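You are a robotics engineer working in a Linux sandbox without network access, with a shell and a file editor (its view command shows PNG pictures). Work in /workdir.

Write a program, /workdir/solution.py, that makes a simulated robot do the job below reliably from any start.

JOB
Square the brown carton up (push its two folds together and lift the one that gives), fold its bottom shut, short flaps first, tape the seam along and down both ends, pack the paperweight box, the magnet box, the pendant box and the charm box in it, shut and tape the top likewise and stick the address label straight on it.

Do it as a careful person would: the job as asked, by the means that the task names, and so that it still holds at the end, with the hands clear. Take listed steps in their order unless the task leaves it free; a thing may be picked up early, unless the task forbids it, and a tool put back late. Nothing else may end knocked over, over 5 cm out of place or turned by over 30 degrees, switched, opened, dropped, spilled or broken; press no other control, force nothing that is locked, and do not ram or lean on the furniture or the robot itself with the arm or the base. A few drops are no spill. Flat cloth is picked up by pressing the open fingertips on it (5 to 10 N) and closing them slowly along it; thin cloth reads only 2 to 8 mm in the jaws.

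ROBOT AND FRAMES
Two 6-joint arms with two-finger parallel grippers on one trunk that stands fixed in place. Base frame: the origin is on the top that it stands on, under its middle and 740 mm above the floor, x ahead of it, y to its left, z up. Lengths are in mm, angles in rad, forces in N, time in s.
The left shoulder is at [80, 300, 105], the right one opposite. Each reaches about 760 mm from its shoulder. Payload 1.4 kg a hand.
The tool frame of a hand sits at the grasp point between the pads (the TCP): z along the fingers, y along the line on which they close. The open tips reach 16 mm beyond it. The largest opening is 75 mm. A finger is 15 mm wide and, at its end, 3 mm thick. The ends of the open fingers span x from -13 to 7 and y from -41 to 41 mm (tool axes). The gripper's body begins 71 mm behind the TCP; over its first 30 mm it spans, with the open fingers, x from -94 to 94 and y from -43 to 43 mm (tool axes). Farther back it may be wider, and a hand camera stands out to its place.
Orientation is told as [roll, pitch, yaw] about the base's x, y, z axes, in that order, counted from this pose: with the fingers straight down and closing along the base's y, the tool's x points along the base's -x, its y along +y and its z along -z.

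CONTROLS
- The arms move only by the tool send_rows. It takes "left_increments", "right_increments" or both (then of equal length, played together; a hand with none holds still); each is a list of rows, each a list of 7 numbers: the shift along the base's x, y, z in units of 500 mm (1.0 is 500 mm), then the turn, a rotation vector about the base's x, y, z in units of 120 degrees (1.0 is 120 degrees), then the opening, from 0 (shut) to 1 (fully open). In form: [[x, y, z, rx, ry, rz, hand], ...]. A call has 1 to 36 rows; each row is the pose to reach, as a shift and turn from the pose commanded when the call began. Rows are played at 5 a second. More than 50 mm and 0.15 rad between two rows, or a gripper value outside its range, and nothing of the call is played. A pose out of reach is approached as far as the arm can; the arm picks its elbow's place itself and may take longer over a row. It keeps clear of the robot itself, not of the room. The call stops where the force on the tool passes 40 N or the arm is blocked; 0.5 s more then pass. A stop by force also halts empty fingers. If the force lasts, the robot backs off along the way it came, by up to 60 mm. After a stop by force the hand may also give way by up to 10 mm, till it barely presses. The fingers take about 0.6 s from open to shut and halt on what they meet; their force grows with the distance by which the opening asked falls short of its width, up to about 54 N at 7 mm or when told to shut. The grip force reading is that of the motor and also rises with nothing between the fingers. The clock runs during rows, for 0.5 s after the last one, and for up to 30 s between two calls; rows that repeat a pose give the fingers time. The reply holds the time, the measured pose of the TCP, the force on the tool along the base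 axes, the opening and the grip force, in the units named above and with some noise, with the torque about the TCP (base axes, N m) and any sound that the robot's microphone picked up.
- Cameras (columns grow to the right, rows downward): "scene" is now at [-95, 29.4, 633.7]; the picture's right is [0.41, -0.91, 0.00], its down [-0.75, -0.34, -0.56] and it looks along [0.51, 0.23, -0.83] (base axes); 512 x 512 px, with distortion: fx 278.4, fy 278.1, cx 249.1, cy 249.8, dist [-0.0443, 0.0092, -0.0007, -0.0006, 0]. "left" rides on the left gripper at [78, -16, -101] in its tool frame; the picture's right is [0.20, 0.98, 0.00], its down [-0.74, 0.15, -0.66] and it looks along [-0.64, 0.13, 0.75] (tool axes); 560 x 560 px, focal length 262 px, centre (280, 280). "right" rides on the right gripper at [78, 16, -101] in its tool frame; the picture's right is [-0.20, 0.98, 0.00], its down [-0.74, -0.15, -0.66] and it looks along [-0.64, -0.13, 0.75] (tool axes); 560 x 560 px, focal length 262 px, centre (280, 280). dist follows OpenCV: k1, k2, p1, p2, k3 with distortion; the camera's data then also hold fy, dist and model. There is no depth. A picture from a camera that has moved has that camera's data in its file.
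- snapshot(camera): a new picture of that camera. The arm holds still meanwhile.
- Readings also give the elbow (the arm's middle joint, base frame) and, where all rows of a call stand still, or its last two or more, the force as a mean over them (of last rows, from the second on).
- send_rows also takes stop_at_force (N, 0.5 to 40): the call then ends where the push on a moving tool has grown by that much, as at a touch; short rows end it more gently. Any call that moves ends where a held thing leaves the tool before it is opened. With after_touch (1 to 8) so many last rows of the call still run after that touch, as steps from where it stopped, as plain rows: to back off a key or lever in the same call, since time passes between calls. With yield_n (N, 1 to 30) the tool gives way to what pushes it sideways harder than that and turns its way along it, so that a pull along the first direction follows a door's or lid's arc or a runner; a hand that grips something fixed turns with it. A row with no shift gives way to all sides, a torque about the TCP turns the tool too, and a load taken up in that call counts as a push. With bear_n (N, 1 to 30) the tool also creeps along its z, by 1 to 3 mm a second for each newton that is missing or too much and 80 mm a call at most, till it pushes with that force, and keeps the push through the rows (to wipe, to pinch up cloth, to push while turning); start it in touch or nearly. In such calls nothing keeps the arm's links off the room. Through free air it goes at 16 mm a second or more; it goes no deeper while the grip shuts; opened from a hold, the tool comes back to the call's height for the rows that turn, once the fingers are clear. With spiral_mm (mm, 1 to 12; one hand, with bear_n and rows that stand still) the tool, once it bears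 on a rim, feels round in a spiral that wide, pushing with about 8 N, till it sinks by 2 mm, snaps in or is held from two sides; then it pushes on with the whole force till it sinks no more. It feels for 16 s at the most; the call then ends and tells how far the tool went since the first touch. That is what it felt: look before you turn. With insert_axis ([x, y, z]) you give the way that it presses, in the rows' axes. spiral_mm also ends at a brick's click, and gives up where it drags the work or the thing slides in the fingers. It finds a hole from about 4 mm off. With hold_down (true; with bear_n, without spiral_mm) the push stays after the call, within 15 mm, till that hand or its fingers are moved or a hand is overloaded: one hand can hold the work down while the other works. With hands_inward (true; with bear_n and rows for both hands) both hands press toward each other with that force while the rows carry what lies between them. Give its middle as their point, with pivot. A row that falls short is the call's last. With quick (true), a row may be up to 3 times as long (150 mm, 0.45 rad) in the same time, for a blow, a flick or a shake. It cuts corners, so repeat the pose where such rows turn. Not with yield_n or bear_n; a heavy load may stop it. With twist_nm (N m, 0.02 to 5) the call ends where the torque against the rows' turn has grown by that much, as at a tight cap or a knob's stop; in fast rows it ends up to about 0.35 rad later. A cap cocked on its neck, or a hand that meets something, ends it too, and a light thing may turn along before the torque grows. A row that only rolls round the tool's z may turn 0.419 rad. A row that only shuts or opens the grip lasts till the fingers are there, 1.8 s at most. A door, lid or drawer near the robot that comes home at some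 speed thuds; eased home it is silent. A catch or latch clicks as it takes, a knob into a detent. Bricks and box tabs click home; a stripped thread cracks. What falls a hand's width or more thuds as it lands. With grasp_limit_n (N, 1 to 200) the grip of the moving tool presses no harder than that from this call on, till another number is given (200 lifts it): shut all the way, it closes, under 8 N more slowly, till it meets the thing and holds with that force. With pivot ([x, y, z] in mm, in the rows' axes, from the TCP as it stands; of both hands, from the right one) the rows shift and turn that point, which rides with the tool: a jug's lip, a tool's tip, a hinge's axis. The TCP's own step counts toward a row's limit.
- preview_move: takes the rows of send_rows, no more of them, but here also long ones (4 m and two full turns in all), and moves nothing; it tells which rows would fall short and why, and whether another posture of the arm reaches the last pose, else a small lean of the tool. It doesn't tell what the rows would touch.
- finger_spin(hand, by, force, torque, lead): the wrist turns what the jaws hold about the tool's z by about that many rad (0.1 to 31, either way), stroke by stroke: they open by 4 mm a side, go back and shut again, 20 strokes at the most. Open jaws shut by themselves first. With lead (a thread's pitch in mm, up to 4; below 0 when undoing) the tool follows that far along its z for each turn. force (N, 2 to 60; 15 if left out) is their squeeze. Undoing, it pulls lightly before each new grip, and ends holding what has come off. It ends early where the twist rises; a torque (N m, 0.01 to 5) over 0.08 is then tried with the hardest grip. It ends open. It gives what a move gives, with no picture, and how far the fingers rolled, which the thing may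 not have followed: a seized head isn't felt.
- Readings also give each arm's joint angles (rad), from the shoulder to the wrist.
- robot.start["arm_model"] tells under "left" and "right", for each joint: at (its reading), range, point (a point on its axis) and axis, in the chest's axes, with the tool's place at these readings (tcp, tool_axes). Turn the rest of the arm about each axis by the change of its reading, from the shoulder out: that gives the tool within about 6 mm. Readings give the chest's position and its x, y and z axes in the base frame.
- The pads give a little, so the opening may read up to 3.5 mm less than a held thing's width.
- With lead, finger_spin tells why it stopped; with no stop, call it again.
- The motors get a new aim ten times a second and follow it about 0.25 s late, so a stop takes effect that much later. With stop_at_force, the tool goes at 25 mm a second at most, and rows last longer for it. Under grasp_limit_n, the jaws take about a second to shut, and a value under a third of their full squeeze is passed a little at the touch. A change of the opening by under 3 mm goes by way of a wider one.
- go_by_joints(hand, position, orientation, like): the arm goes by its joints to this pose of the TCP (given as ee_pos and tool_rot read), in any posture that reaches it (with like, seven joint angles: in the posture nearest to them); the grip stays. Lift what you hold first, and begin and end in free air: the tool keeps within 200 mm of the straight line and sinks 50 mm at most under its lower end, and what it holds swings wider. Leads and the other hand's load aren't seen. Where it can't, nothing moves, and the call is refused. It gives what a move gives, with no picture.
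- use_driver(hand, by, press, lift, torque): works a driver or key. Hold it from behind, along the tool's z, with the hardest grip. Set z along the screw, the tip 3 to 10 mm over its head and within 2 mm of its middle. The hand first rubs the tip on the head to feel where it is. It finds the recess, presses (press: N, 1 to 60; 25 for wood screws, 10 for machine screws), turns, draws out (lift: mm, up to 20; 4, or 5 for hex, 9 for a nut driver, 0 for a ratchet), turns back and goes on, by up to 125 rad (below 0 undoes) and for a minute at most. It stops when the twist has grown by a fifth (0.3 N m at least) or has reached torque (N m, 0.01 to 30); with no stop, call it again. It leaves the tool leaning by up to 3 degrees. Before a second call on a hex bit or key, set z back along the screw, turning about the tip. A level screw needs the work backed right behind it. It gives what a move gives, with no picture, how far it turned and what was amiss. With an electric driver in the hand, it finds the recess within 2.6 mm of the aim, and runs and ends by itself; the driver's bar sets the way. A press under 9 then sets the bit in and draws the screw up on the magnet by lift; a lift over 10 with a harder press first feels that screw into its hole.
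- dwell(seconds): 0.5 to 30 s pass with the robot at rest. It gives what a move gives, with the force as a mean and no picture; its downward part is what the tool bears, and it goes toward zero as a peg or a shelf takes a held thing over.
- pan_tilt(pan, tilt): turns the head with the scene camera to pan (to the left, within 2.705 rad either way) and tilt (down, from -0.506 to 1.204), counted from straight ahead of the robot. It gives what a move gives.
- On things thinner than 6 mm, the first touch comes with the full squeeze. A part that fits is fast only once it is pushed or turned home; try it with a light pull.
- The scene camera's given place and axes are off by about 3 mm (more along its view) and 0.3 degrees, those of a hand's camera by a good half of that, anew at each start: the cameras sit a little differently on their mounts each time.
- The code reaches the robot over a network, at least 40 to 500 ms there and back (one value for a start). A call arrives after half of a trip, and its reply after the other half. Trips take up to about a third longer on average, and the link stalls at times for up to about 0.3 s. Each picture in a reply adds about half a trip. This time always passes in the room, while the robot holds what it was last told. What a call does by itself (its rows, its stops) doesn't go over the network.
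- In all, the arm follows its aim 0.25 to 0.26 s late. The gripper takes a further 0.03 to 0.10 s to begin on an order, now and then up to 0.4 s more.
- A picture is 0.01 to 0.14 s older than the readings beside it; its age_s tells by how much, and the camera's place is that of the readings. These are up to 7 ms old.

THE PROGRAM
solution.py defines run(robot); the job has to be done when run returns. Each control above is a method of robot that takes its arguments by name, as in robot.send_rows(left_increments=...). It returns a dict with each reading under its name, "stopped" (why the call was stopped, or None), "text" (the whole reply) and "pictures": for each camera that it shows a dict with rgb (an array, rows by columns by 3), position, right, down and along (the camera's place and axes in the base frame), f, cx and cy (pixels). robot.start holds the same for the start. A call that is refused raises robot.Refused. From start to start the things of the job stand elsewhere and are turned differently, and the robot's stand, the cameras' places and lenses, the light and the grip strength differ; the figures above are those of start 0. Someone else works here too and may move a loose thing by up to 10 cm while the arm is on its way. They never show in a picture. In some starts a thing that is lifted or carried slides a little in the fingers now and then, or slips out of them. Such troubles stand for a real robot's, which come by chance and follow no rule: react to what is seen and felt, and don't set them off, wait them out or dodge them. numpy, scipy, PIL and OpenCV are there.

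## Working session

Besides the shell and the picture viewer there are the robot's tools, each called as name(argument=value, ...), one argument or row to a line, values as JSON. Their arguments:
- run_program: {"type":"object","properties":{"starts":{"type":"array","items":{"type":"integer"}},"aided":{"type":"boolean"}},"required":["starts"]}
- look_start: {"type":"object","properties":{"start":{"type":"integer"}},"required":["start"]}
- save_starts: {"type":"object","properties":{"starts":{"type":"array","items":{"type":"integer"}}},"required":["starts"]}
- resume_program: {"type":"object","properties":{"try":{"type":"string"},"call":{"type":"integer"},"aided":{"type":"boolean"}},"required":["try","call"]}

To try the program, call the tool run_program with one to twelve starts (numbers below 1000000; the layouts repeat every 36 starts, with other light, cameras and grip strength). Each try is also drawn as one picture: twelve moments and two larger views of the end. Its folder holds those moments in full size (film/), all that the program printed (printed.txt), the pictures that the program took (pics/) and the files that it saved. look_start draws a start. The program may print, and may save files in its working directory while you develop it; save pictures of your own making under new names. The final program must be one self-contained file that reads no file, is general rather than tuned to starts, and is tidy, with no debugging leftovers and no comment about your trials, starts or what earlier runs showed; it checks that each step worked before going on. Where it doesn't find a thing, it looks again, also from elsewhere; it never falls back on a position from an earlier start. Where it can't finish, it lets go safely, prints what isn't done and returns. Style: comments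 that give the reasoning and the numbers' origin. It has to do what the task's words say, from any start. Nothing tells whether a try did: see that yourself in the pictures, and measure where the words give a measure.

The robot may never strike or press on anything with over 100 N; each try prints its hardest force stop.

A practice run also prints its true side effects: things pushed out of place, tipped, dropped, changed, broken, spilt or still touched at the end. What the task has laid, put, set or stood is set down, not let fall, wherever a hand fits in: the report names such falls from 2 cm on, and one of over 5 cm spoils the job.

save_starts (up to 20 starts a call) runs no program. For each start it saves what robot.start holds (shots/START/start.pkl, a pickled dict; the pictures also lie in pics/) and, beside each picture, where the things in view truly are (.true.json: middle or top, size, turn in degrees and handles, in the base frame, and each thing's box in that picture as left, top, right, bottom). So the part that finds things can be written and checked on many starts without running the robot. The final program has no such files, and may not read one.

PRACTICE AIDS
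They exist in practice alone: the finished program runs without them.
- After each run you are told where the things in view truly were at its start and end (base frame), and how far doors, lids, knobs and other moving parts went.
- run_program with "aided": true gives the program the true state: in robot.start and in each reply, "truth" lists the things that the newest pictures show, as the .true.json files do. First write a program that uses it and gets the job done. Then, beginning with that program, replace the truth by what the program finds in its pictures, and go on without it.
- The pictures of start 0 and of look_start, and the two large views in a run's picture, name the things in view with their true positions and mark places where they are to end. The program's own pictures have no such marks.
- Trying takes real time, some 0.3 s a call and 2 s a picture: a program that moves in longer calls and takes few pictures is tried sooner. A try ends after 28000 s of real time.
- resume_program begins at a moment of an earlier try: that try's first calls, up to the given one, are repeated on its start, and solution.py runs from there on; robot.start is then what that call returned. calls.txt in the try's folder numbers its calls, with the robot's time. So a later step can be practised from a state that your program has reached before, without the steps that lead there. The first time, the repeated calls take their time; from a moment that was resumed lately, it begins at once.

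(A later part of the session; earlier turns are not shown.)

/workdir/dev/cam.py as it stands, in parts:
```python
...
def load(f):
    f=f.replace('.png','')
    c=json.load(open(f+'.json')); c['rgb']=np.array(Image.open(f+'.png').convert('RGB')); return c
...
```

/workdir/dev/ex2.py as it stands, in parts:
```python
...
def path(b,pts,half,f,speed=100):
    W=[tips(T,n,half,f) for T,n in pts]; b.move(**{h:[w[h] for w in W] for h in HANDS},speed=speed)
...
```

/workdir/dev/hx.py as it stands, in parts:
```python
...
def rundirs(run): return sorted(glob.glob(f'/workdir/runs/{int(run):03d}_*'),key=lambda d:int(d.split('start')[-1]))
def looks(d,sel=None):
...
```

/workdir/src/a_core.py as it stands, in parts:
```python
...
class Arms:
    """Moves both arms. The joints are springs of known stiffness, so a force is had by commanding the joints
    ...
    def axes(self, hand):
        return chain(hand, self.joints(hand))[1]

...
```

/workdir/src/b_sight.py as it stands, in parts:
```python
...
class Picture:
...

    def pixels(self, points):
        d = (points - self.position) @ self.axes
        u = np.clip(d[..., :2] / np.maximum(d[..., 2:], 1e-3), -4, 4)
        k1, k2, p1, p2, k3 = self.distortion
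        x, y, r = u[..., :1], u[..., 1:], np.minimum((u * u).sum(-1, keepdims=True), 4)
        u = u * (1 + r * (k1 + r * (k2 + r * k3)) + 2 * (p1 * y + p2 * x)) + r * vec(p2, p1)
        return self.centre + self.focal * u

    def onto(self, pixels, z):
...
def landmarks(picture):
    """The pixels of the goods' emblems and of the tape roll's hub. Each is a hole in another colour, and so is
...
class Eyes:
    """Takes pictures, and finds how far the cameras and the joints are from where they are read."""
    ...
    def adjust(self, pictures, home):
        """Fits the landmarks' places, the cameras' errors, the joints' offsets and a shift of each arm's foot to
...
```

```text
truly, at the start (base frame, mm): paperweight box middle [116.0, -616.0, 28.0], turned 23.0 degrees; brown carton inside top [319.0, -189.0, 74.0], turned 176.0 degrees; magnet box middle [210.0, -582.0, 28.0], turned 15.0 degrees; pendant box middle [82.0, -523.0, 28.0], turned 18.0 degrees; charm box middle [175.0, -488.0, 28.0], turned 26.0 degrees; address label middle [331.0, 150.0, 75.0], turned 105.0 degrees; brown carton left top flap middle [340.0, -318.0, 8.0], turned to 0.0 degrees (shut 90.0, open 0.0); brown carton left wall middle [346.0, -236.0, 8.0], turned to 2.0 degrees (shut 90.0, open 0.0); brown carton front top flap middle [310.0, -320.0, 2.0], turned to 0.0 degrees (shut 90.0, open 0.0); brown carton left bottom flap middle [351.0, -154.0, 8.0], turned to 0.0 degrees (shut 90.0, open 0.0); label feeder middle [306.0, 143.0, 38.0], turned 105.0 degrees; brown carton front bottom flap middle [321.0, -148.0, 2.0], turned to 0.0 degrees (shut 90.0, open 0.0); brown carton back top flap middle [171.0, -311.0, 11.0], turned to 0.0 degrees (shut 90.0, open 0.0); brown carton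 back wall middle [176.0, -225.0, 11.0], turned to 178.0 degrees (shut 90.0, open 0.0); brown carton back bottom flap middle [182.0, -139.0, 11.0], turned to 0.0 degrees (shut 90.0, open 0.0); red tape gun middle [219.0, -23.0, 29.0], turned 174.0 degrees
truly, at the end (base frame, mm): paperweight box middle [116.0, -616.0, 28.0], turned 23.0 degrees; brown carton inside top [319.0, -189.0, 74.0], turned 176.0 degrees; magnet box middle [210.0, -582.0, 28.0], turned 15.0 degrees; pendant box middle [82.0, -523.0, 28.0], turned 18.0 degrees; charm box middle [175.0, -488.0, 28.0], turned 26.0 degrees; address label middle [331.0, 150.0, 75.0], turned 105.0 degrees; brown carton left top flap middle [340.0, -318.0, 8.0], turned to 0.0 degrees (shut 90.0, open 0.0); brown carton left wall middle [346.0, -236.0, 8.0], turned to 2.0 degrees (shut 90.0, open 0.0); brown carton front top flap middle [310.0, -320.0, 2.0], turned to 0.0 degrees (shut 90.0, open 0.0); brown carton left bottom flap middle [351.0, -154.0, 8.0], turned to 0.0 degrees (shut 90.0, open 0.0); label feeder middle [306.0, 143.0, 38.0], turned 105.0 degrees; brown carton front bottom flap middle [321.0, -148.0, 2.0], turned to 0.0 degrees (shut 90.0, open 0.0); brown carton back top flap middle [171.0, -311.0, 11.0], turned to 0.0 degrees (shut 90.0, open 0.0); brown carton back wall middle [176.0, -225.0, 11.0], turned to 178.0 degrees (shut 90.0, open 0.0); brown carton back bottom flap middle [182.0, -139.0, 11.0], turned to 0.0 degrees (shut 90.0, open 0.0); red tape gun middle [219.0, -23.0, 29.0], turned 174.0 degrees
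truly, parts that move: brown carton left top flap turns from 90 (shut) to 0 (open) degrees: 0 at the start, 0 to 0 on the way, 0 at the end; brown carton left wall turns from 90 (shut) to 0 (open) degrees: 2 at the start, 2 to 2 on the way, 2 at the end; brown carton front top flap turns from 90 (shut) to 0 (open) degrees: 0 at the start, 0 to 0 on the way, 0 at the end; brown carton left bottom flap turns from 90 (shut) to 0 (open) degrees: 0 at the start, 0 to 0 on the way, 0 at the end; brown carton front bottom flap turns from 90 (shut) to 0 (open) degrees: 0 at the start, 0 to 0 on the way, 0 at the end; brown carton back top flap turns from 90 (shut) to 0 (open) degrees: 0 at the start, 0 to 0 on the way, 0 at the end; brown carton back wall turns from 90 (shut) to 0 (open) degrees: 178 at the start, 178 to 178 on the way, 178 at the end; brown carton back bottom flap turns from 90 (shut) to 0 (open) degrees: 0 at the start, 0 to 0 on the way, 0 at the end

start 13: the program ran to its end; ended at 100 s after 72 calls; force stops 0; side effects: none; picture: runs/080_start13/film.png
truly, at the start (base frame, mm): brown carton middle [247.0, -187.0, 2.0], turned 98.0 degrees; paperweight box middle [182.0, -502.0, 28.0], turned -129.0 degrees; brown carton inside top [292.0, -181.0, 74.0], turned 98.0 degrees; magnet box middle [115.0, -576.0, 28.0], turned -137.0 degrees; pendant box middle [257.0, -568.0, 28.0], turned -134.0 degrees; charm box middle [190.0, -643.0, 28.0], turned -126.0 degrees; address label middle [277.0, 312.0, 75.0], turned 121.0 degrees; brown carton left bottom flap middle [333.0, -205.0, 8.0], turned to 0.0 degrees (shut 90.0, open 0.0); label feeder middle [254.0, 299.0, 38.0], turned 121.0 degrees; brown carton front bottom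 flap middle [333.0, -175.0, 2.0], turned to 0.0 degrees (shut 90.0, open 0.0); brown carton left wall middle [252.0, -217.0, 8.0], turned to 2.0 degrees (shut 90.0, open 0.0); brown carton left top flap middle [170.0, -229.0, 8.0], turned to 0.0 degrees (shut 90.0, open 0.0); brown carton front top flap middle [162.0, -199.0, 2.0], turned to 0.0 degrees (shut 90.0, open 0.0); red tape gun middle [208.0, 115.0, 29.0], turned -175.0 degrees; brown carton back bottom flap middle [313.0, -37.0, 11.0], turned to 0.0 degrees (shut 90.0, open 0.0); brown carton back wall middle [228.0, -49.0, 11.0], turned to 178.0 degrees (shut 90.0, open 0.0)
truly, at the end (base frame, mm): paperweight box middle [182.0, -502.0, 28.0], turned -129.0 degrees; brown carton inside top [292.0, -181.0, 74.0], turned 98.0 degrees; pendant box middle [257.0, -568.0, 28.0], turned -134.0 degrees; charm box middle [190.0, -643.0, 28.0], turned -126.0 degrees; address label middle [277.0, 312.0, 75.0], turned 121.0 degrees; label feeder middle [254.0, 299.0, 38.0], turned 121.0 degrees; goods board middle [186.0, -572.0, 4.0], turned -132.0 degrees; brown carton left wall middle [252.0, -217.0, 8.0], turned to 2.0 degrees (shut 90.0, open 0.0); brown carton left bottom flap middle [333.0, -205.0, 8.0], turned to 0.0 degrees (shut 90.0, open 0.0); brown carton left top flap middle [170.0, -229.0, 8.0], turned to 0.0 degrees (shut 90.0, open 0.0); brown carton front bottom flap middle [333.0, -175.0, 2.0], turned to 0.0 degrees (shut 90.0, open 0.0); brown carton front top flap middle [162.0, -199.0, 2.0], turned to 0.0 degrees (shut 90.0, open 0.0); red tape gun middle [208.0, 115.0, 29.0], turned -175.0 degrees; brown carton back wall middle [228.0, -49.0, 11.0], turned to 178.0 degrees (shut 90.0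, open 0.0); brown carton back bottom flap middle [313.0, -37.0, 11.0], turned to 0.0 degrees (shut 90.0, open 0.0)
truly, parts that move: brown carton left bottom flap turns from 90 (shut) to 0 (open) degrees: 0 at the start, 0 to 0 on the way, 0 at the end; brown carton front bottom flap turns from 90 (shut) to 0 (open) degrees: 0 at the start, 0 to 0 on the way, 0 at the end; brown carton left wall turns from 90 (shut) to 0 (open) degrees: 2 at the start, 2 to 2 on the way, 2 at the end; brown carton left top flap turns from 90 (shut) to 0 (open) degrees: 0 at the start, 0 to 0 on the way, 0 at the end; brown carton front top flap turns from 90 (shut) to 0 (open) degrees: 0 at the start, 0 to 0 on the way, 0 at the end; brown carton back bottom flap turns from 90 (shut) to 0 (open) degrees: 0 at the start, 0 to 0 on the way, 0 at the end; brown carton back wall turns from 90 (shut) to 0 (open) degrees: 178 at the start, 178 to 178 on the way, 178 at the end; brown carton back top flap turns from 90 (shut) to 0 (open) degrees: 0 at the start, 0 to 0 on the way, 0 at the end

start 16: the program ran to its end; ended at 83 s after 66 calls; force stops 0; side effects: none; picture: runs/080_start16/film.png
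truly, at the start (base frame, mm): paperweight box middle [281.0, -750.0, 28.0], turned 52.0 degrees; brown carton inside top [302.0, -388.0, 74.0], turned 87.0 degrees; magnet box middle [347.0, -674.0, 28.0], turned 44.0 degrees; pendant box middle [205.0, -684.0, 28.0], turned 47.0 degrees; charm box middle [271.0, -608.0, 28.0], turned 55.0 degrees; address label middle [308.0, 125.0, 75.0], turned 90.0 degrees; brown carton back bottom flap middle [350.0, -250.0, 11.0], turned to 0.0 degrees (shut 90.0, open 0.0); brown carton front bottom flap middle [343.0, -390.0, 2.0], turned to 0.0 degrees (shut 90.0, open 0.0); brown carton left bottom flap middle [338.0, -420.0, 8.0], turned to 0.0 degrees (shut 90.0, open 0.0); brown carton back wall middle [264.0, -246.0, 11.0], turned to 178.0 degrees (shut 90.0, open 0.0); brown carton left wall middle [256.0, -416.0, 8.0], turned to 2.0 degrees (shut 90.0, open 0.0); label feeder middle [282.0, 125.0, 38.0], turned 90.0 degrees; brown carton back top flap middle [178.0, -242.0, 11.0], turned to 0.0 degrees (shut 90.0, open 0.0); brown carton front top flap middle [171.0, -381.0, 2.0], turned to 0.0 degrees (shut 90.0, open 0.0); brown carton left top flap middle [173.0, -412.0, 8.0], turned to 0.0 degrees (shut 90.0, open 0.0); red tape gun middle [242.0, -15.0, 29.0], turned 180.0 degrees
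truly, at the end (base frame, mm): paperweight box middle [281.0, -750.0, 28.0], turned 52.0 degrees; brown carton inside top [302.0, -388.0, 74.0], turned 87.0 degrees; magnet box middle [347.0, -674.0, 28.0], turned 44.0 degrees; pendant box middle [205.0, -684.0, 28.0], turned 47.0 degrees; charm box middle [271.0, -608.0, 28.0], turned 55.0 degrees; address label middle [308.0, 125.0, 75.0], turned 90.0 degrees; brown carton left bottom flap middle [338.0, -420.0, 8.0], turned to 0.0 degrees (shut 90.0, open 0.0); brown carton left wall middle [256.0, -416.0, 8.0], turned to 2.0 degrees (shut 90.0, open 0.0); brown carton front bottom flap middle [343.0, -390.0, 2.0], turned to 0.0 degrees (shut 90.0, open 0.0); brown carton left top flap middle [173.0, -412.0, 8.0], turned to 0.0 degrees (shut 90.0, open 0.0); brown carton front top flap middle [171.0, -381.0, 2.0], turned to 0.0 degrees (shut 90.0, open 0.0); brown carton back bottom flap middle [350.0, -250.0, 11.0], turned to 0.0 degrees (shut 90.0, open 0.0); brown carton back wall middle [264.0, -246.0, 11.0], turned to 178.0 degrees (shut 90.0, open 0.0); brown carton right bottom flap middle [348.0, -220.0, 4.0], turned to -0.0 degrees (shut 90.0, open 0.0); brown carton right wall middle [266.0, -216.0, 4.0], turned to 2.0 degrees (shut 90.0, open 0.0); brown carton back top flap middle [178.0, -242.0, 11.0], turned to 0.0 degrees (shut 90.0, open 0.0)
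truly, parts that move: brown carton back bottom flap turns from 90 (shut) to 0 (open) degrees: 0 at the start, 0 to 0 on the way, 0 at the end; brown carton front bottom flap turns from 90 (shut) to 0 (open) degrees: 0 at the start, 0 to 0 on the way, 0 at the end; brown carton left bottom flap turns from 90 (shut) to 0 (open) degrees: 0 at the start, 0 to 0 on the way, 0 at the end; brown carton back wall turns from 90 (shut) to 0 (open) degrees: 178 at the start, 178 to 178 on the way, 178 at the end; brown carton left wall turns from 90 (shut) to 0 (open) degrees: 2 at the start, 2 to 2 on the way, 2 at the end; brown carton back top flap turns from 90 (shut) to 0 (open) degrees: 0 at the start, 0 to 0 on the way, 0 at the end; brown carton front top flap turns from 90 (shut) to 0 (open) degrees: 0 at the start, 0 to 0 on the way, 0 at the end; brown carton left top flap turns from 90 (shut) to 0 (open) degrees: 0 at the start, 0 to 0 on the way, 0 at the end

start 17: the program ran to its end; ended at 97 s after 72 calls; force stops 0; side effects: none; picture: runs/080_start17/film.png
truly, at the start (base frame, mm): paperweight box middle [262.0, 19.0, 28.0], turned -175.0 degrees; brown carton inside top [384.0, 217.0, 74.0], turned 100.0 degrees; magnet box middle [162.0, 16.0, 28.0], turned 177.0 degrees; pendant box middle [265.0, -81.0, 28.0], turned 180.0 degrees; charm box middle [165.0, -84.0, 28.0], turned -172.0 degrees; address label middle [298.0, 688.0, 75.0], turned 72.0 degrees; brown carton back bottom flap middle [401.0, 362.0, 11.0], turned to 0.0 degrees (shut 90.0, open 0.0); brown carton front bottom flap middle [425.0, 224.0, 2.0], turned to 0.0 degrees (shut 90.0, open 0.0); brown carton back wall middle [316.0, 347.0, 11.0], turned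 to 178.0 degrees (shut 90.0, open 0.0); brown carton left bottom flap middle [427.0, 194.0, 8.0], turned to 0.0 degrees (shut 90.0, open 0.0); brown carton left wall middle [346.0, 180.0, 8.0], turned to 2.0 degrees (shut 90.0, open 0.0); brown carton back top flap middle [231.0, 332.0, 11.0], turned to 0.0 degrees (shut 90.0, open 0.0); brown carton front top flap middle [255.0, 194.0, 2.0], turned to 0.0 degrees (shut 90.0, open 0.0); brown carton left top flap middle [265.0, 165.0, 8.0], turned to 0.0 degrees (shut 90.0, open 0.0); red tape gun middle [299.0, 517.0, 29.0], turned -176.0 degrees; goods board middle [214.0, -33.0, 4.0], turned -178.0 degrees
truly, at the end (base frame, mm): paperweight box middle [262.0, 19.0, 28.0], turned -175.0 degrees; brown carton inside top [384.0, 217.0, 74.0], turned 100.0 degrees; magnet box middle [162.0, 16.0, 28.0], turned 177.0 degrees; pendant box middle [265.0, -81.0, 28.0], turned 180.0 degrees; charm box middle [165.0, -84.0, 28.0], turned -172.0 degrees; address label middle [298.0, 688.0, 75.0], turned 72.0 degrees; red tape gun middle [299.0, 517.0, 29.0], turned -176.0 degrees; brown carton back wall middle [316.0, 347.0, 11.0], turned to 178.0 degrees (shut 90.0, open 0.0); brown carton right bottom flap middle [392.0, 391.0, 4.0], turned to -0.0 degrees (shut 90.0, open 0.0); brown carton back bottom flap middle [401.0, 362.0, 11.0], turned to 0.0 degrees (shut 90.0, open 0.0); brown carton right top flap middle [229.0, 362.0, 4.0], turned to -0.0 degrees (shut 90.0, open 0.0); brown carton back top flap middle [231.0, 332.0, 11.0], turned to 0.0 degrees (shut 90.0, open 0.0); brown carton front bottom flap middle [425.0, 224.0, 2.0], turned to 0.0 degrees (shut 90.0, open 0.0); brown carton left wall middle [346.0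, 180.0, 8.0], turned to 2.0 degrees (shut 90.0, open 0.0); brown carton front top flap middle [255.0, 194.0, 2.0], turned to 0.0 degrees (shut 90.0, open 0.0); brown carton left bottom flap middle [427.0, 194.0, 8.0], turned to 0.0 degrees (shut 90.0, open 0.0)
truly, parts that move: brown carton back bottom flap turns from 90 (shut) to 0 (open) degrees: 0 at the start, 0 to 0 on the way, 0 at the end; brown carton front bottom flap turns from 90 (shut) to 0 (open) degrees: 0 at the start, 0 to 0 on the way, 0 at the end; brown carton back wall turns from 90 (shut) to 0 (open) degrees: 178 at the start, 178 to 178 on the way, 178 at the end; brown carton left bottom flap turns from 90 (shut) to 0 (open) degrees: 0 at the start, 0 to 0 on the way, 0 at the end; brown carton left wall turns from 90 (shut) to 0 (open) degrees: 2 at the start, 2 to 2 on the way, 2 at the end; brown carton back top flap turns from 90 (shut) to 0 (open) degrees: 0 at the start, 0 to 0 on the way, 0 at the end; brown carton front top flap turns from 90 (shut) to 0 (open) degrees: 0 at the start, 0 to 0 on the way, 0 at the end; brown carton left top flap turns from 90 (shut) to 0 (open) degrees: 0 at the start, 0 to 0 on the way, 0 at the end

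start 18: the program ran to its end; ended at 116 s after 72 calls; force stops 0; side effects: none; picture: runs/080_start18/film.png
truly, at the start (base frame, mm): brown carton middle [248.0, 215.0, 2.0], turned 71.0 degrees; paperweight box middle [179.0, -66.0, 28.0], turned -65.0 degrees; brown carton inside top [290.0, 201.0, 74.0], turned 71.0 degrees; magnet box middle [216.0, -159.0, 28.0], turned -73.0 degrees; pendant box middle [272.0, -29.0, 28.0], turned -70.0 degrees; charm box middle [309.0, -122.0, 28.0], turned -62.0 degrees; address label middle [251.0, 690.0, 75.0], turned 100.0 degrees; brown carton back bottom flap middle [375.0, 320.0, 11.0], turned to 0.0 degrees (shut 90.0, open 0.0); brown carton back wall middle [293.0, 347.0, 11.0], turned to 178.0 degrees (shut 90.0, open 0.0); brown carton front bottom flap middle [330.0, 187.0, 2.0], turned to 0.0 degrees (shut 90.0, open 0.0); brown carton left bottom flap middle [316.0, 160.0, 8.0], turned to 0.0 degrees (shut 90.0, open 0.0); brown carton left wall middle [238.0, 186.0, 8.0], turned to 2.0 degrees (shut 90.0, open 0.0); brown carton back top flap middle [211.0, 375.0, 11.0], turned to 0.0 degrees (shut 90.0, open 0.0); brown carton front top flap middle [166.0, 242.0, 2.0], turned to 0.0 degrees (shut 90.0, open 0.0); brown carton left top flap middle [160.0, 213.0, 8.0], turned to 0.0 degrees (shut 90.0, open 0.0); goods board middle [244.0, -94.0, 4.0], turned -68.0 degrees
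truly, at the end (base frame, mm): paperweight box middle [179.0, -66.0, 28.0], turned -65.0 degrees; brown carton inside top [290.0, 201.0, 74.0], turned 71.0 degrees; magnet box middle [216.0, -159.0, 28.0], turned -73.0 degrees; pendant box middle [272.0, -29.0, 28.0], turned -70.0 degrees; charm box middle [309.0, -122.0, 28.0], turned -62.0 degrees; address label middle [251.0, 690.0, 75.0], turned 100.0 degrees; brown carton back wall middle [293.0, 347.0, 11.0], turned to 178.0 degrees (shut 90.0, open 0.0); brown carton back bottom flap middle [375.0, 320.0, 11.0], turned to 0.0 degrees (shut 90.0, open 0.0); brown carton back top flap middle [211.0, 375.0, 11.0], turned to 0.0 degrees (shut 90.0, open 0.0); red tape gun middle [164.0, 511.0, 29.0], turned -178.0 degrees; brown carton front bottom flap middle [330.0, 187.0, 2.0], turned to 0.0 degrees (shut 90.0, open 0.0); brown carton front top flap middle [166.0, 242.0, 2.0], turned to 0.0 degrees (shut 90.0, open 0.0); brown carton left wall middle [238.0, 186.0, 8.0], turned to 2.0 degrees (shut 90.0, open 0.0); brown carton left bottom flap middle [316.0, 160.0, 8.0], turned to 0.0 degrees (shut 90.0, open 0.0); brown carton left top flap middle [160.0, 213.0, 8.0], turned to 0.0 degrees (shut 90.0, open 0.0); label feeder middle [225.0, 685.0, 38.0], turned 100.0 degrees
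truly, parts that move: brown carton back bottom flap turns from 90 (shut) to 0 (open) degrees: 0 at the start, 0 to 0 on the way, 0 at the end; brown carton back wall turns from 90 (shut) to 0 (open) degrees: 178 at the start, 178 to 178 on the way, 178 at the end; brown carton front bottom flap turns from 90 (shut) to 0 (open) degrees: 0 at the start, 0 to 0 on the way, 0 at the end; brown carton left bottom flap turns from 90 (shut) to 0 (open) degrees: 0 at the start, 0 to 0 on the way, 0 at the end; brown carton left wall turns from 90 (shut) to 0 (open) degrees: 2 at the start, 2 to 2 on the way, 2 at the end; brown carton back top flap turns from 90 (shut) to 0 (open) degrees: 0 at the start, 0 to 0 on the way, 0 at the end; brown carton front top flap turns from 90 (shut) to 0 (open) degrees: 0 at the start, 0 to 0 on the way, 0 at the end; brown carton left top flap turns from 90 (shut) to 0 (open) degrees: 0 at the start, 0 to 0 on the way, 0 at the end

start 22: the program ran to its end; ended at 80 s after 64 calls; force stops 0; side effects: none; picture: runs/080_start22/film.png
truly, at the start (base frame, mm): paperweight box middle [173.0, -712.0, 28.0], turned -33.0 degrees; brown carton inside top [282.0, -338.0, 74.0], turned 82.0 degrees; magnet box middle [253.0, -771.0, 28.0], turned -41.0 degrees; pendant box middle [232.0, -631.0, 28.0], turned -38.0 degrees; charm box middle [313.0, -691.0, 28.0], turned -30.0 degrees; address label middle [324.0, 129.0, 75.0], turned 85.0 degrees; brown carton front bottom flap middle [323.0, -343.0, 2.0], turned to 0.0 degrees (shut 90.0, open 0.0); brown carton back bottom flap middle [341.0, -204.0, 11.0], turned to 0.0 degrees (shut 90.0, open 0.0); brown carton left bottom flap middle [315.0, -372.0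, 8.0], turned to 0.0 degrees (shut 90.0, open 0.0); brown carton back wall middle [256.0, -193.0, 11.0], turned to 178.0 degrees (shut 90.0, open 0.0); label feeder middle [299.0, 131.0, 38.0], turned 85.0 degrees; brown carton left wall middle [234.0, -362.0, 8.0], turned to 2.0 degrees (shut 90.0, open 0.0); brown carton front top flap middle [152.0, -320.0, 2.0], turned to 0.0 degrees (shut 90.0, open 0.0); brown carton left top flap middle [152.0, -351.0, 8.0], turned to 0.0 degrees (shut 90.0, open 0.0); brown carton back top flap middle [170.0, -182.0, 11.0], turned to 0.0 degrees (shut 90.0, open 0.0); red tape gun middle [225.0, -15.0, 29.0], turned 180.0 degrees
truly, at the end (base frame, mm): paperweight box middle [173.0, -712.0, 28.0], turned -33.0 degrees; brown carton inside top [282.0, -338.0, 74.0], turned 82.0 degrees; magnet box middle [253.0, -771.0, 28.0], turned -41.0 degrees; pendant box middle [232.0, -631.0, 28.0], turned -38.0 degrees; charm box middle [313.0, -691.0, 28.0], turned -30.0 degrees; address label middle [324.0, 129.0, 75.0], turned 85.0 degrees; brown carton left bottom flap middle [315.0, -372.0, 8.0], turned to 0.0 degrees (shut 90.0, open 0.0); brown carton front bottom flap middle [323.0, -343.0, 2.0], turned to 0.0 degrees (shut 90.0, open 0.0); brown carton left wall middle [234.0, -362.0, 8.0], turned to 2.0 degrees (shut 90.0, open 0.0); brown carton left top flap middle [152.0, -351.0, 8.0], turned to 0.0 degrees (shut 90.0, open 0.0); brown carton front top flap middle [152.0, -320.0, 2.0], turned to 0.0 degrees (shut 90.0, open 0.0); brown carton back bottom flap middle [341.0, -204.0, 11.0], turned to 0.0 degrees (shut 90.0, open 0.0); brown carton back wall middle [256.0, -193.0, 11.0], turned to 178.0 degrees (shut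 90.0, open 0.0); label feeder middle [299.0, 131.0, 38.0], turned 85.0 degrees; brown carton back top flap middle [170.0, -182.0, 11.0], turned to 0.0 degrees (shut 90.0, open 0.0); goods board middle [243.0, -701.0, 4.0], turned -36.0 degrees
truly, parts that move: brown carton front bottom flap turns from 90 (shut) to 0 (open) degrees: 0 at the start, 0 to 0 on the way, 0 at the end; brown carton back bottom flap turns from 90 (shut) to 0 (open) degrees: 0 at the start, 0 to 0 on the way, 0 at the end; brown carton left bottom flap turns from 90 (shut) to 0 (open) degrees: 0 at the start, 0 to 0 on the way, 0 at the end; brown carton back wall turns from 90 (shut) to 0 (open) degrees: 178 at the start, 178 to 178 on the way, 178 at the end; brown carton left wall turns from 90 (shut) to 0 (open) degrees: 2 at the start, 2 to 2 on the way, 2 at the end; brown carton front top flap turns from 90 (shut) to 0 (open) degrees: 0 at the start, 0 to 0 on the way, 0 at the end; brown carton left top flap turns from 90 (shut) to 0 (open) degrees: 0 at the start, 0 to 0 on the way, 0 at the end; brown carton back top flap turns from 90 (shut) to 0 (open) degrees: 0 at the start, 0 to 0 on the way, 0 at the end

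start 29: the program ran to its end; ended at 92 s after 68 calls; force stops 0; side effects: none; picture: runs/080_start29/film.png
truly, at the start (base frame, mm): paperweight box middle [284.0, -597.0, 28.0], turned -136.0 degrees; brown carton inside top [322.0, -340.0, 74.0], turned 90.0 degrees; magnet box middle [209.0, -664.0, 28.0], turned -144.0 degrees; pendant box middle [351.0, -672.0, 28.0], turned -141.0 degrees; charm box middle [276.0, -739.0, 28.0], turned -133.0 degrees; address label middle [308.0, 125.0, 75.0], turned 90.0 degrees; brown carton front bottom flap middle [363.0, -340.0, 2.0], turned to 0.0 degrees (shut 90.0, open 0.0); brown carton left bottom flap middle [359.0, -370.0, 8.0], turned to 0.0 degrees (shut 90.0, open 0.0); brown carton back bottom flap middle [363.0, -200.0, 11.0], turned to 0.0 degrees (shut 90.0, open 0.0); brown carton left wall middle [277.0, -370.0, 8.0], turned to 2.0 degrees (shut 90.0, open 0.0); brown carton back wall middle [277.0, -200.0, 11.0], turned to 178.0 degrees (shut 90.0, open 0.0); label feeder middle [282.0, 125.0, 38.0], turned 90.0 degrees; brown carton front top flap middle [191.0, -340.0, 2.0], turned to 0.0 degrees (shut 90.0, open 0.0); brown carton left top flap middle [195.0, -370.0, 8.0], turned to 0.0 degrees (shut 90.0, open 0.0); brown carton back top flap middle [191.0, -200.0, 11.0], turned to 0.0 degrees (shut 90.0, open 0.0); red tape gun middle [242.0, -15.0, 29.0], turned 180.0 degrees
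truly, at the end (base frame, mm): paperweight box middle [284.0, -597.0, 28.0], turned -136.0 degrees; brown carton inside top [322.0, -340.0, 74.0], turned 90.0 degrees; magnet box middle [209.0, -664.0, 28.0], turned -144.0 degrees; pendant box middle [351.0, -672.0, 28.0], turned -141.0 degrees; charm box middle [276.0, -739.0, 28.0], turned -133.0 degrees; address label middle [308.0, 125.0, 75.0], turned 90.0 degrees; brown carton left bottom flap middle [359.0, -370.0, 8.0], turned to 0.0 degrees (shut 90.0, open 0.0); brown carton left wall middle [277.0, -370.0, 8.0], turned to 2.0 degrees (shut 90.0, open 0.0); brown carton front bottom flap middle [363.0, -340.0, 2.0], turned to 0.0 degrees (shut 90.0, open 0.0); brown carton left top flap middle [195.0, -370.0, 8.0], turned to 0.0 degrees (shut 90.0, open 0.0); brown carton front top flap middle [191.0, -340.0, 2.0], turned to 0.0 degrees (shut 90.0, open 0.0); brown carton back bottom flap middle [363.0, -200.0, 11.0], turned to 0.0 degrees (shut 90.0, open 0.0); brown carton back wall middle [277.0, -200.0, 11.0], turned to 178.0 degrees (shut 90.0, open 0.0); brown carton back top flap middle [191.0, -200.0, 11.0], turned to 0.0 degrees (shut 90.0, open 0.0); goods board middle [280.0, -668.0, 4.0], turned -139.0 degrees; label feeder middle [282.0, 125.0, 38.0], turned 90.0 degrees
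truly, parts that move: brown carton front bottom flap turns from 90 (shut) to 0 (open) degrees: 0 at the start, 0 to 0 on the way, 0 at the end; brown carton left bottom flap turns from 90 (shut) to 0 (open) degrees: 0 at the start, 0 to 0 on the way, 0 at the end; brown carton back bottom flap turns from 90 (shut) to 0 (open) degrees: 0 at the start, 0 to 0 on the way, 0 at the end; brown carton left wall turns from 90 (shut) to 0 (open) degrees: 2 at the start, 2 to 2 on the way, 2 at the end; brown carton back wall turns from 90 (shut) to 0 (open) degrees: 178 at the start, 178 to 178 on the way, 178 at the end; brown carton front top flap turns from 90 (shut) to 0 (open) degrees: 0 at the start, 0 to 0 on the way, 0 at the end; brown carton left top flap turns from 90 (shut) to 0 (open) degrees: 0 at the start, 0 to 0 on the way, 0 at the end; brown carton back top flap turns from 90 (shut) to 0 (open) degrees: 0 at the start, 0 to 0 on the way, 0 at the end

start 32: the program ran to its end; ended at 89 s after 68 calls; force stops 0; side effects: none; picture: runs/080_start32/film.png
truly, at the start (base frame, mm): paperweight box middle [263.0, -734.0, 28.0], turned 23.0 degrees; brown carton inside top [273.0, -322.0, 74.0], turned 129.0 degrees; magnet box middle [357.0, -700.0, 28.0], turned 15.0 degrees; pendant box middle [229.0, -640.0, 28.0], turned 18.0 degrees; charm box middle [323.0, -606.0, 28.0], turned 26.0 degrees; address label middle [324.0, 153.0, 75.0], turned 90.0 degrees; brown carton left bottom flap middle [321.0, -322.0, 8.0], turned to 0.0 degrees (shut 90.0, open 0.0); brown carton front bottom flap middle [305.0, -296.0, 2.0], turned to 0.0 degrees (shut 90.0, open 0.0); label feeder middle [298.0, 153.0, 38.0], turned 90.0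 degrees; brown carton left wall middle [257.0, -373.0, 8.0], turned to 2.0 degrees (shut 90.0, open 0.0); brown carton back bottom flap middle [218.0, -187.0, 11.0], turned to 0.0 degrees (shut 90.0, open 0.0); brown carton left top flap middle [192.0, -425.0, 8.0], turned to 0.0 degrees (shut 90.0, open 0.0); brown carton back wall middle [150.0, -241.0, 11.0], turned to 178.0 degrees (shut 90.0, open 0.0); brown carton front top flap middle [170.0, -404.0, 2.0], turned to 0.0 degrees (shut 90.0, open 0.0); red tape gun middle [254.0, -20.0, 29.0], turned -175.0 degrees; brown carton back top flap middle [83.0, -295.0, 11.0], turned to 0.0 degrees (shut 90.0, open 0.0)
truly, at the end (base frame, mm): paperweight box middle [263.0, -734.0, 28.0], turned 23.0 degrees; brown carton inside top [273.0, -322.0, 74.0], turned 129.0 degrees; magnet box middle [357.0, -700.0, 28.0], turned 15.0 degrees; pendant box middle [229.0, -640.0, 28.0], turned 18.0 degrees; charm box middle [323.0, -606.0, 28.0], turned 26.0 degrees; address label middle [324.0, 153.0, 75.0], turned 90.0 degrees; brown carton left wall middle [257.0, -373.0, 8.0], turned to 2.0 degrees (shut 90.0, open 0.0); brown carton left bottom flap middle [321.0, -322.0, 8.0], turned to 0.0 degrees (shut 90.0, open 0.0); brown carton left top flap middle [192.0, -425.0, 8.0], turned to 0.0 degrees (shut 90.0, open 0.0); brown carton front bottom flap middle [305.0, -296.0, 2.0], turned to 0.0 degrees (shut 90.0, open 0.0); brown carton front top flap middle [170.0, -404.0, 2.0], turned to 0.0 degrees (shut 90.0, open 0.0); label feeder middle [298.0, 153.0, 38.0], turned 90.0 degrees; brown carton back wall middle [150.0, -241.0, 11.0], turned to 178.0 degrees (shut 90.0, open 0.0); brown carton back bottom flap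 middle [218.0, -187.0, 11.0], turned to 0.0 degrees (shut 90.0, open 0.0); goods board middle [293.0, -670.0, 4.0], turned 20.0 degrees; brown carton back top flap middle [83.0, -295.0, 11.0], turned to 0.0 degrees (shut 90.0, open 0.0)
truly, parts that move: brown carton left bottom flap turns from 90 (shut) to 0 (open) degrees: 0 at the start, 0 to 0 on the way, 0 at the end; brown carton front bottom flap turns from 90 (shut) to 0 (open) degrees: 0 at the start, 0 to 0 on the way, 0 at the end; brown carton left wall turns from 90 (shut) to 0 (open) degrees: 2 at the start, 2 to 2 on the way, 2 at the end; brown carton back bottom flap turns from 90 (shut) to 0 (open) degrees: 0 at the start, 0 to 0 on the way, 0 at the end; brown carton left top flap turns from 90 (shut) to 0 (open) degrees: 0 at the start, 0 to 0 on the way, 0 at the end; brown carton back wall turns from 90 (shut) to 0 (open) degrees: 178 at the start, 178 to 178 on the way, 178 at the end; brown carton front top flap turns from 90 (shut) to 0 (open) degrees: 0 at the start, 0 to 0 on the way, 0 at the end; brown carton back top flap turns from 90 (shut) to 0 (open) degrees: 0 at the start, 0 to 0 on the way, 0 at the end

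start 34: the program ran to its end; ended at 109 s after 72 calls; force stops 0; side effects: none; picture: runs/080_start34/film.png
truly, at the start (base frame, mm): brown carton middle [246.0, 304.0, 2.0], turned 173.0 degrees; paperweight box middle [281.0, -56.0, 28.0], turned -156.0 degrees; brown carton inside top [252.0, 348.0, 74.0], turned 173.0 degrees; magnet box middle [187.0, -91.0, 28.0], turned -164.0 degrees; pendant box middle [316.0, -149.0, 28.0], turned -161.0 degrees; charm box middle [222.0, -184.0, 28.0], turned -153.0 degrees; address label middle [231.0, 680.0, 75.0], turned 75.0 degrees; brown carton left wall middle [276.0, 300.0, 8.0], turned to 2.0 degrees (shut 90.0, open 0.0); brown carton left bottom flap middle [286.0, 381.0, 8.0], turned to 0.0 degrees (shut 90.0, open 0.0); brown carton left top flap middle [265.0, 218.0, 8.0], turned to 0.0 degrees (shut 90.0, open 0.0); brown carton front bottom flap middle [257.0, 389.0, 2.0], turned to 0.0 degrees (shut 90.0, open 0.0); brown carton front top flap middle [235.0, 218.0, 2.0], turned to 0.0 degrees (shut 90.0, open 0.0); goods board middle [252.0, -120.0, 4.0], turned -159.0 degrees; red tape gun middle [212.0, 504.0, 29.0], turned 179.0 degrees; brown carton back wall middle [107.0, 322.0, 11.0], turned to 178.0 degrees (shut 90.0, open 0.0); brown carton back bottom flap middle [118.0, 407.0, 11.0], turned to 0.0 degrees (shut 90.0, open 0.0)
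truly, at the end (base frame, mm): paperweight box middle [281.0, -56.0, 28.0], turned -156.0 degrees; brown carton inside top [252.0, 348.0, 74.0], turned 173.0 degrees; magnet box middle [187.0, -91.0, 28.0], turned -164.0 degrees; pendant box middle [316.0, -149.0, 28.0], turned -161.0 degrees; charm box middle [222.0, -184.0, 28.0], turned -153.0 degrees; address label middle [231.0, 680.0, 75.0], turned 75.0 degrees; brown carton left bottom flap middle [286.0, 381.0, 8.0], turned to 0.0 degrees (shut 90.0, open 0.0); brown carton front bottom flap middle [257.0, 389.0, 2.0], turned to 0.0 degrees (shut 90.0, open 0.0); red tape gun middle [212.0, 504.0, 29.0], turned 179.0 degrees; brown carton left wall middle [276.0, 300.0, 8.0], turned to 2.0 degrees (shut 90.0, open 0.0); brown carton back bottom flap middle [118.0, 407.0, 11.0], turned to 0.0 degrees (shut 90.0, open 0.0); brown carton left top flap middle [265.0, 218.0, 8.0], turned to 0.0 degrees (shut 90.0, open 0.0); brown carton front top flap middle [235.0, 218.0, 2.0], turned to 0.0 degrees (shut 90.0, open 0.0); brown carton back wall middle [107.0, 322.0, 11.0], turned to 178.0 degrees (shut 90.0, open 0.0); label feeder middle [206.0, 687.0, 38.0], turned 75.0 degrees; brown carton back top flap middle [96.0, 236.0, 11.0], turned to 0.0 degrees (shut 90.0, open 0.0)
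truly, parts that move: brown carton left wall turns from 90 (shut) to 0 (open) degrees: 2 at the start, 2 to 2 on the way, 2 at the end; brown carton left bottom flap turns from 90 (shut) to 0 (open) degrees: 0 at the start, 0 to 0 on the way, 0 at the end; brown carton left top flap turns from 90 (shut) to 0 (open) degrees: 0 at the start, 0 to 0 on the way, 0 at the end; brown carton front bottom flap turns from 90 (shut) to 0 (open) degrees: 0 at the start, 0 to 0 on the way, 0 at the end; brown carton front top flap turns from 90 (shut) to 0 (open) degrees: 0 at the start, 0 to 0 on the way, 0 at the end; brown carton back wall turns from 90 (shut) to 0 (open) degrees: 178 at the start, 178 to 178 on the way, 178 at the end; brown carton back bottom flap turns from 90 (shut) to 0 (open) degrees: 0 at the start, 0 to 0 on the way, 0 at the end; brown carton back top flap turns from 90 (shut) to 0 (open) degrees: 0 at the start, 0 to 0 on the way, 0 at the end
```

```bash
cd /workdir && for d in runs/080*; do echo $d; grep -v "^  >>" $d/log.txt | tail -n 7 | cut -c1-160 | tail -n 6; done; grep -h ">>" runs/080*/log.txt | cut -c8-100 | sort | uniq -c | head
```

```text
runs/080_start0
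left 14 1.15304807 55.5
right 14 2.06027474 90.7
miss 0.2528865144249437 8.315359918 96.9
left [-0.3  0.2  0.8  0.5 -0.3  1.4] [ 5.5 -0.6  0.4] [ 0.6  0.1 -3.6] [-0. -0.  0.]
right [ 0.1  0.4  0.3 -0.7  0.7 -1.2] [-1.9  2.3 -0.2] [-0.1  1.7  2.3] [-0.1 -0.  -0. ]
[ 0.5 -0.3 -1.5] [-0.  -0.1 -0. ]
runs/080_start1
left 14 1.030537325 52.4
right 14 2.0408580030000003 87.3
miss 0.2726348882975458 8.760470848 93.0
left [-0.3  0.8 -0.2  2.1 -0.2  1.1] [ 8.2  1.4 -0.1] [0.5 1.  0.8] [-0.2  0.   0. ]
right [-0.1  0.2  0.5 -0.8  0.1 -2. ] [-1.3  2.2 -0.4] [-0.2 -1.1 -1.4] [ 0.  -0.  -0.1]
[-0.1 -0.2 -1.5] [0.  0.  0.1]
runs/080_start10
    pts=np.vstack([p.onto(np.argwhere(ndimage.binary_erosion(sum(p.mask(c) for c in colours)>.9))[:,::-1]+.5,z) for p in P])
                   ~~~~~~^^^^^^^^^^^^^^^^^^^^^^^^^^^^^^^^^^^^^^^^^^^^^^^^^^^^^^^^^^^^^^^^^^^^^^^^^^^^^^^^^^^^^^
  File "/workdir/src/b_sight.py", line 37, in onto
    u = cv2.undistortPoints(((pixels - self.centre) / self.focal).reshape(-1, 1, 2), np.eye(3), self.distortion)
cv2.error: OpenCV(4.12.0) /io/opencv/modules/calib3d/src/undistort.dispatch.cpp:347: error: (-215:Assertion failed) CV_IS_MAT(_src) && CV_IS_MAT(_dst) && (_src-

runs/080_start13
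left 14 1.3558954820000002 47.1
right 14 2.1807003160000002 93.0
miss 0.32297623207492165 8.793752290999999 99.5
left [ 0.2  1.  -0.4 -2.4  0.1 -1.7] [-11.   -0.6   0.3] [-1.1  0.5 -0.4] [0.1 0.1 0.1]
right [ 0.   1.   0.1 -1.6  0.1 -0.9] [-4.5  0.4 -0.3] [ 0.1  1.  -0.6] [-0.1 -0.  -0. ]
[-2.6  1.1 -0.3] [-0.1 -0.3  0.2]
runs/080_start16
left 11 1.453376468 40.1
right 14 2.222982917 77.8
miss 0.24759812379855362 7.990185102000001 83.3
left [ 0.4  0.5 -0.1 -1.2  0.8 -1.1] [-6.2  0.4 -0. ] [ 0.1  2.6 -0.1] [-0.1  0.1  0. ]
right [ 0.3  0.8 -0.4 -1.9  1.4  0.2] [-8.5  0.1  0. ] [ 2.3  1.3 -0.1] [-0.1  0.1 -0. ]
[-1.7  0.3  0.6] [-0.  -0.2  0.1]
runs/080_start17
left 14 1.0802712620000001 50.9
right 14 1.946216976 89.8
miss 0.264737950380038 8.817177456 96.1
left [ 0.1  1.2  0.   1.   1.5 -4.7] [5.9 5.8 0.3] [ 0.3  1.4 -1.7] [-0.1  0.1  0. ]
right [0.8 0.3 0.7 3.  1.8 0.7] [14.9 -0.3 -0.7] [1.4 0.7 0.4] [-0. -0. -0.]
[-0.2 -1.   2.7] [ 0.1 -0.1 -0.1]
runs/080_start18
left 14 1.176040155 59.7
right 14 2.1713843300000004 108.1
miss 0.2722711020614099 9.684718305 115.3
left [-0.4  0.7 -0.1  0.3 -2.1  5. ] [ 1.5 -4.4  0. ] [ 0.3 -1.2  0.2] [ 0.1 -0.1 -0. ]
right [-0.4  1.3 -0.3 -0.6 -1.7  0. ] [-1.  -3.3 -0. ] [ 1.8  1.8 -1.3] [-0.1  0.  -0. ]
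[0.7 0.7 1.2] [-0.1  0.   0.2]
runs/080_start22
left 10 1.210956554 34.6
right 14 2.0769564629999997 74.2
miss 0.30037413174299843 8.218303378 79.6
left [0.6 0.6 0.3 0.1 1.9 0.8] [-0.1  1.4 -0.1] [1.1 0.5 0.3] [-0.1  0.   0. ]
right [-0.7  0.6 -0.2 -0.5 -3.6  2.1] [-2.8 -7.6  0.1] [ 0.5 -0.8 -1.5] [-0.2 -0.1 -0. ]
[ 1.8 -0.5 -1.4] [ 0.   0.2 -0. ]
runs/080_start29
left 12 1.352256639 45.7
right 14 2.127489287 86.0
miss 0.4025694514760687 9.130636444 91.9
left [ 0.1  0.6  0.3 -1.4  0.1  0.8] [-3.2 -0.9 -0.2] [-0.5  1.3  0.8] [-0.1 -0.  -0. ]
right [0.6 0.6 1.3 5.9 0.1 0.7] [31.4 -4.2 -0.4] [-1.   1.6  0.5] [ 0. -0.  0.]
[ 1.9 -1.1  2.4] [ 0.2  0.3 -0.1]
runs/080_start3
left 14 1.2202442150000001 43.4
right 14 2.066554372 83.2
miss 0.3185048282979608 9.082511755 88.8
left [ 0.1  0.7  0.6  4.  -0.2  2.8] [16.4 -0.3 -0.3] [0.1 0.3 0.5] [-0.2 -0.1 -0. ]
right [-0.1  1.  -0.3 -1.4 -0.7 -1.5] [-5.5  2.7  0.1] [ 1.1  1.6 -0.1] [-0.1  0.1  0. ]
[ 1.4 -2.6  0.6] [ 0.2  0.1 -0. ]
runs/080_start32
left 12 1.571503802 42.5
right 14 2.347391773 83.1
miss 0.31509093185194104 8.776915866 88.7
left [-1.1  0.5  0.7  3.  -2.3  0.7] [14.8 -1.3 -0.1] [0.3 0.7 0.6] [0.1 0.  0. ]
right [ 0.3  0.2  0.4 -0.2  0.5 -0.2] [ 0.1 -0.2 -0. ] [ 0.8  0.5 -2.8] [-0.1 -0.  -0. ]
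[-1.1 -0.  -1.6] [ 0.  -0.1 -0. ]
runs/080_start34
left 14 1.2004605599999998 60.9
right 14 2.3066744189999997 102.4
miss 0.3450731474447224 8.904985729 109.0
left [-0.2  0.3  0.1 -2.7 -0.2 -2.1] [-10.1   3.7   0.3] [0.2 0.2 0.4] [ 0.  -0.1 -0.1]
right [0.5 0.6 0.9 2.2 0.9 4.4] [12.8 -2.4 -0.3] [ 0.6  0.8 -0.7] [ 0. -0.  0.]
[ 0.9 -1.1  0.3] [0.1 0.1 0.1]
```

```bash
cd /workdir && python3 - <<'E'
s=open('/workdir/src/b_sight.py').read()
s=s.replace("""        u = cv2.undistortPoints(((pixels - self.centre) / self.focal).reshape(-1, 1, 2), np.eye(3), self.distortion)
        rays = np.c_[u[:, 0], np.ones(len(u))] @ self.axes.T
""","""        seen = u = ((pixels - self.centre) / self.focal).reshape(-1, 2)
        for _ in range(4):
            u = u + seen - self.distorted(u)
        rays = np.c_[u, np.ones(len(u))] @ self.axes.T
""")
s=s.replace("""    def pixels(self, points):
        d = (points - self.position) @ self.axes
        u = np.clip(d[..., :2] / np.maximum(d[..., 2:], 1e-3), -4, 4)
        k1, k2, p1, p2, k3 = self.distortion
        x, y, r = u[..., :1], u[..., 1:], np.minimum((u * u).sum(-1, keepdims=True), 4)
        u = u * (1 + r * (k1 + r * (k2 + r * k3)) + 2 * (p1 * y + p2 * x)) + r * vec(p2, p1)
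        return self.centre + self.focal * u
""","""    def distorted(self, u):
        k1, k2, p1, p2, k3 = self.distortion
        x, y, r = u[..., :1], u[..., 1:], np.minimum((u * u).sum(-1, keepdims=True), 4)
        return u * (1 + r * (k1 + r * (k2 + r * k3)) + 2 * (p1 * y + p2 * x)) + r * vec(p2, p1)

    def pixels(self, points):
        d = (points - self.position) @ self.axes
        return self.centre + self.focal * self.distorted(np.clip(d[..., :2] / np.maximum(d[..., 2:], 1e-3), -4, 4))
""")
open('/workdir/src/b_sight.py','w').write(s)
E
cat > dev/t2.py <<'E'
from hx import *
out={}
for d in rundirs(80):
    if not os.path.exists(d+'/home.pkl'): continue
    P=looks(d); home,mount=pickle.load(open(d+'/home.pkl','rb')); s=int(d.split('start')[-1])
    class R: start=pickle.load(open(f'/workdir/shots/{s}/start.pkl','rb'))
    b=Arms(R); e=Eyes(b); e.mount=mount
    for h in HANDS:
        M=np.array([(p.given[0]-p.tool[h][0])@p.tool[h][1] for p in P if p.camera==h]); print(s,h,mount[h][0],M.mean(0),M.std(0),end=' | ')
    print([sum(len(landmarks(p)) for p in P if p.camera==c) for c in ('scene',)+HANDS],[sum('hub' in landmarks(p) for p in P if p.camera==c) for c in ('scene',)+HANDS])
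    e.adjust(P,home)
    T=P[-1].all
    for p in P: p.rgb=None; del p.log
    out[s]=[(p.position,p.axes) for p in P]
pickle.dump(out,open('/workdir/dev/placed80.pkl','wb'))
E
cd dev && python3 t2.py
```

```text
0 left [  77.2  -15.7 -100.5] [  77.5  -15.9 -100.4] [0.5 0.5 0.4] | 0 right [  77.    16.1 -101.6] [  77.4   15.9 -101.3] [0.3 0.4 0.2] | [26, 37, 34] [2, 2, 4]
1 left [  77.5  -16.5 -100.5] [  77.6  -16.1 -100.3] [0.5 0.4 0.3] | 1 right [  77.9   15.7 -101.4] [  77.7   16.3 -101.6] [0.3 0.2 0.3] | [22, 38, 36] [1, 5, 6]
3 left [  77.   -15.3 -100.3] [  77.6  -16.  -100.7] [0.8 0.6 0.4] | 3 right [  77.5   16.  -101.1] [  77.4   16.  -101.4] [0.3 0.5 0.3] | [13, 20, 30] [6, 5, 8]
13 left [  77.9  -16.8 -100.5] [  77.6  -16.2 -100.4] [0.5 0.4 0.4] | 13 right [  78.1   16.  -101.5] [  77.7   16.  -101.3] [0.3 0.2 0.3] | [12, 19, 31] [6, 8, 9]
16 left [  78.1  -15.9 -100.6] [  77.8  -15.6 -100.7] [0.5 0.5 0.2] | 16 right [  77.9   16.6 -101.3] [  77.6   16.1 -101.2] [0.3 0.4 0.2] | [11, 10, 27] [6, 5, 8]
17 left [  78.   -16.4 -100.6] [  77.8  -16.4 -100.6] [0.5 0.3 0.3] | 17 right [  78.    16.2 -101.1] [  77.7   16.1 -101.3] [0.4 0.3 0.3] | [24, 42, 32] [0, 6, 2]
18 left [  76.9  -16.2 -100.6] [  77.5  -16.1 -100.1] [0.6 0.6 0.3] | 18 right [  77.4   15.7 -101.4] [  77.7   16.  -101.4] [0.3 0.3 0.3] | [26, 35, 37] [2, 4, 5]
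22 left [  78.2  -15.9 -100.4] [  77.8  -15.9 -100.7] [0.3 0.5 0.2] | 22 right [  77.7   16.3 -101.4] [  77.6   16.1 -101.2] [0.3 0.3 0.3] | [10, 8, 31] [6, 7, 8]
29 left [  77.3  -16.4 -100.5] [  77.5  -16.2 -100.5] [0.3 0.4 0.3] | 29 right [  77.9   15.9 -101.2] [  77.7   15.9 -101.3] [0.3 0.3 0.2] | [10, 13, 25] [6, 7, 6]
32 left [  78.6  -15.9 -100. ] [  77.9  -16.  -100.5] [0.6 0.6 0.3] | 32 right [  78.1   16.1 -101.1] [  77.7   16.2 -101.4] [0.4 0.3 0.3] | [12, 12, 36] [6, 7, 9]
34 left [  77.3  -16.4 -100.6] [  77.5  -15.9 -100.4] [0.3 0.5 0.1] | 34 right [  77.6   15.9 -101.4] [  77.7   16.1 -101.4] [0.2 0.2 0.3] | [25, 38, 37] [1, 3, 5]
```

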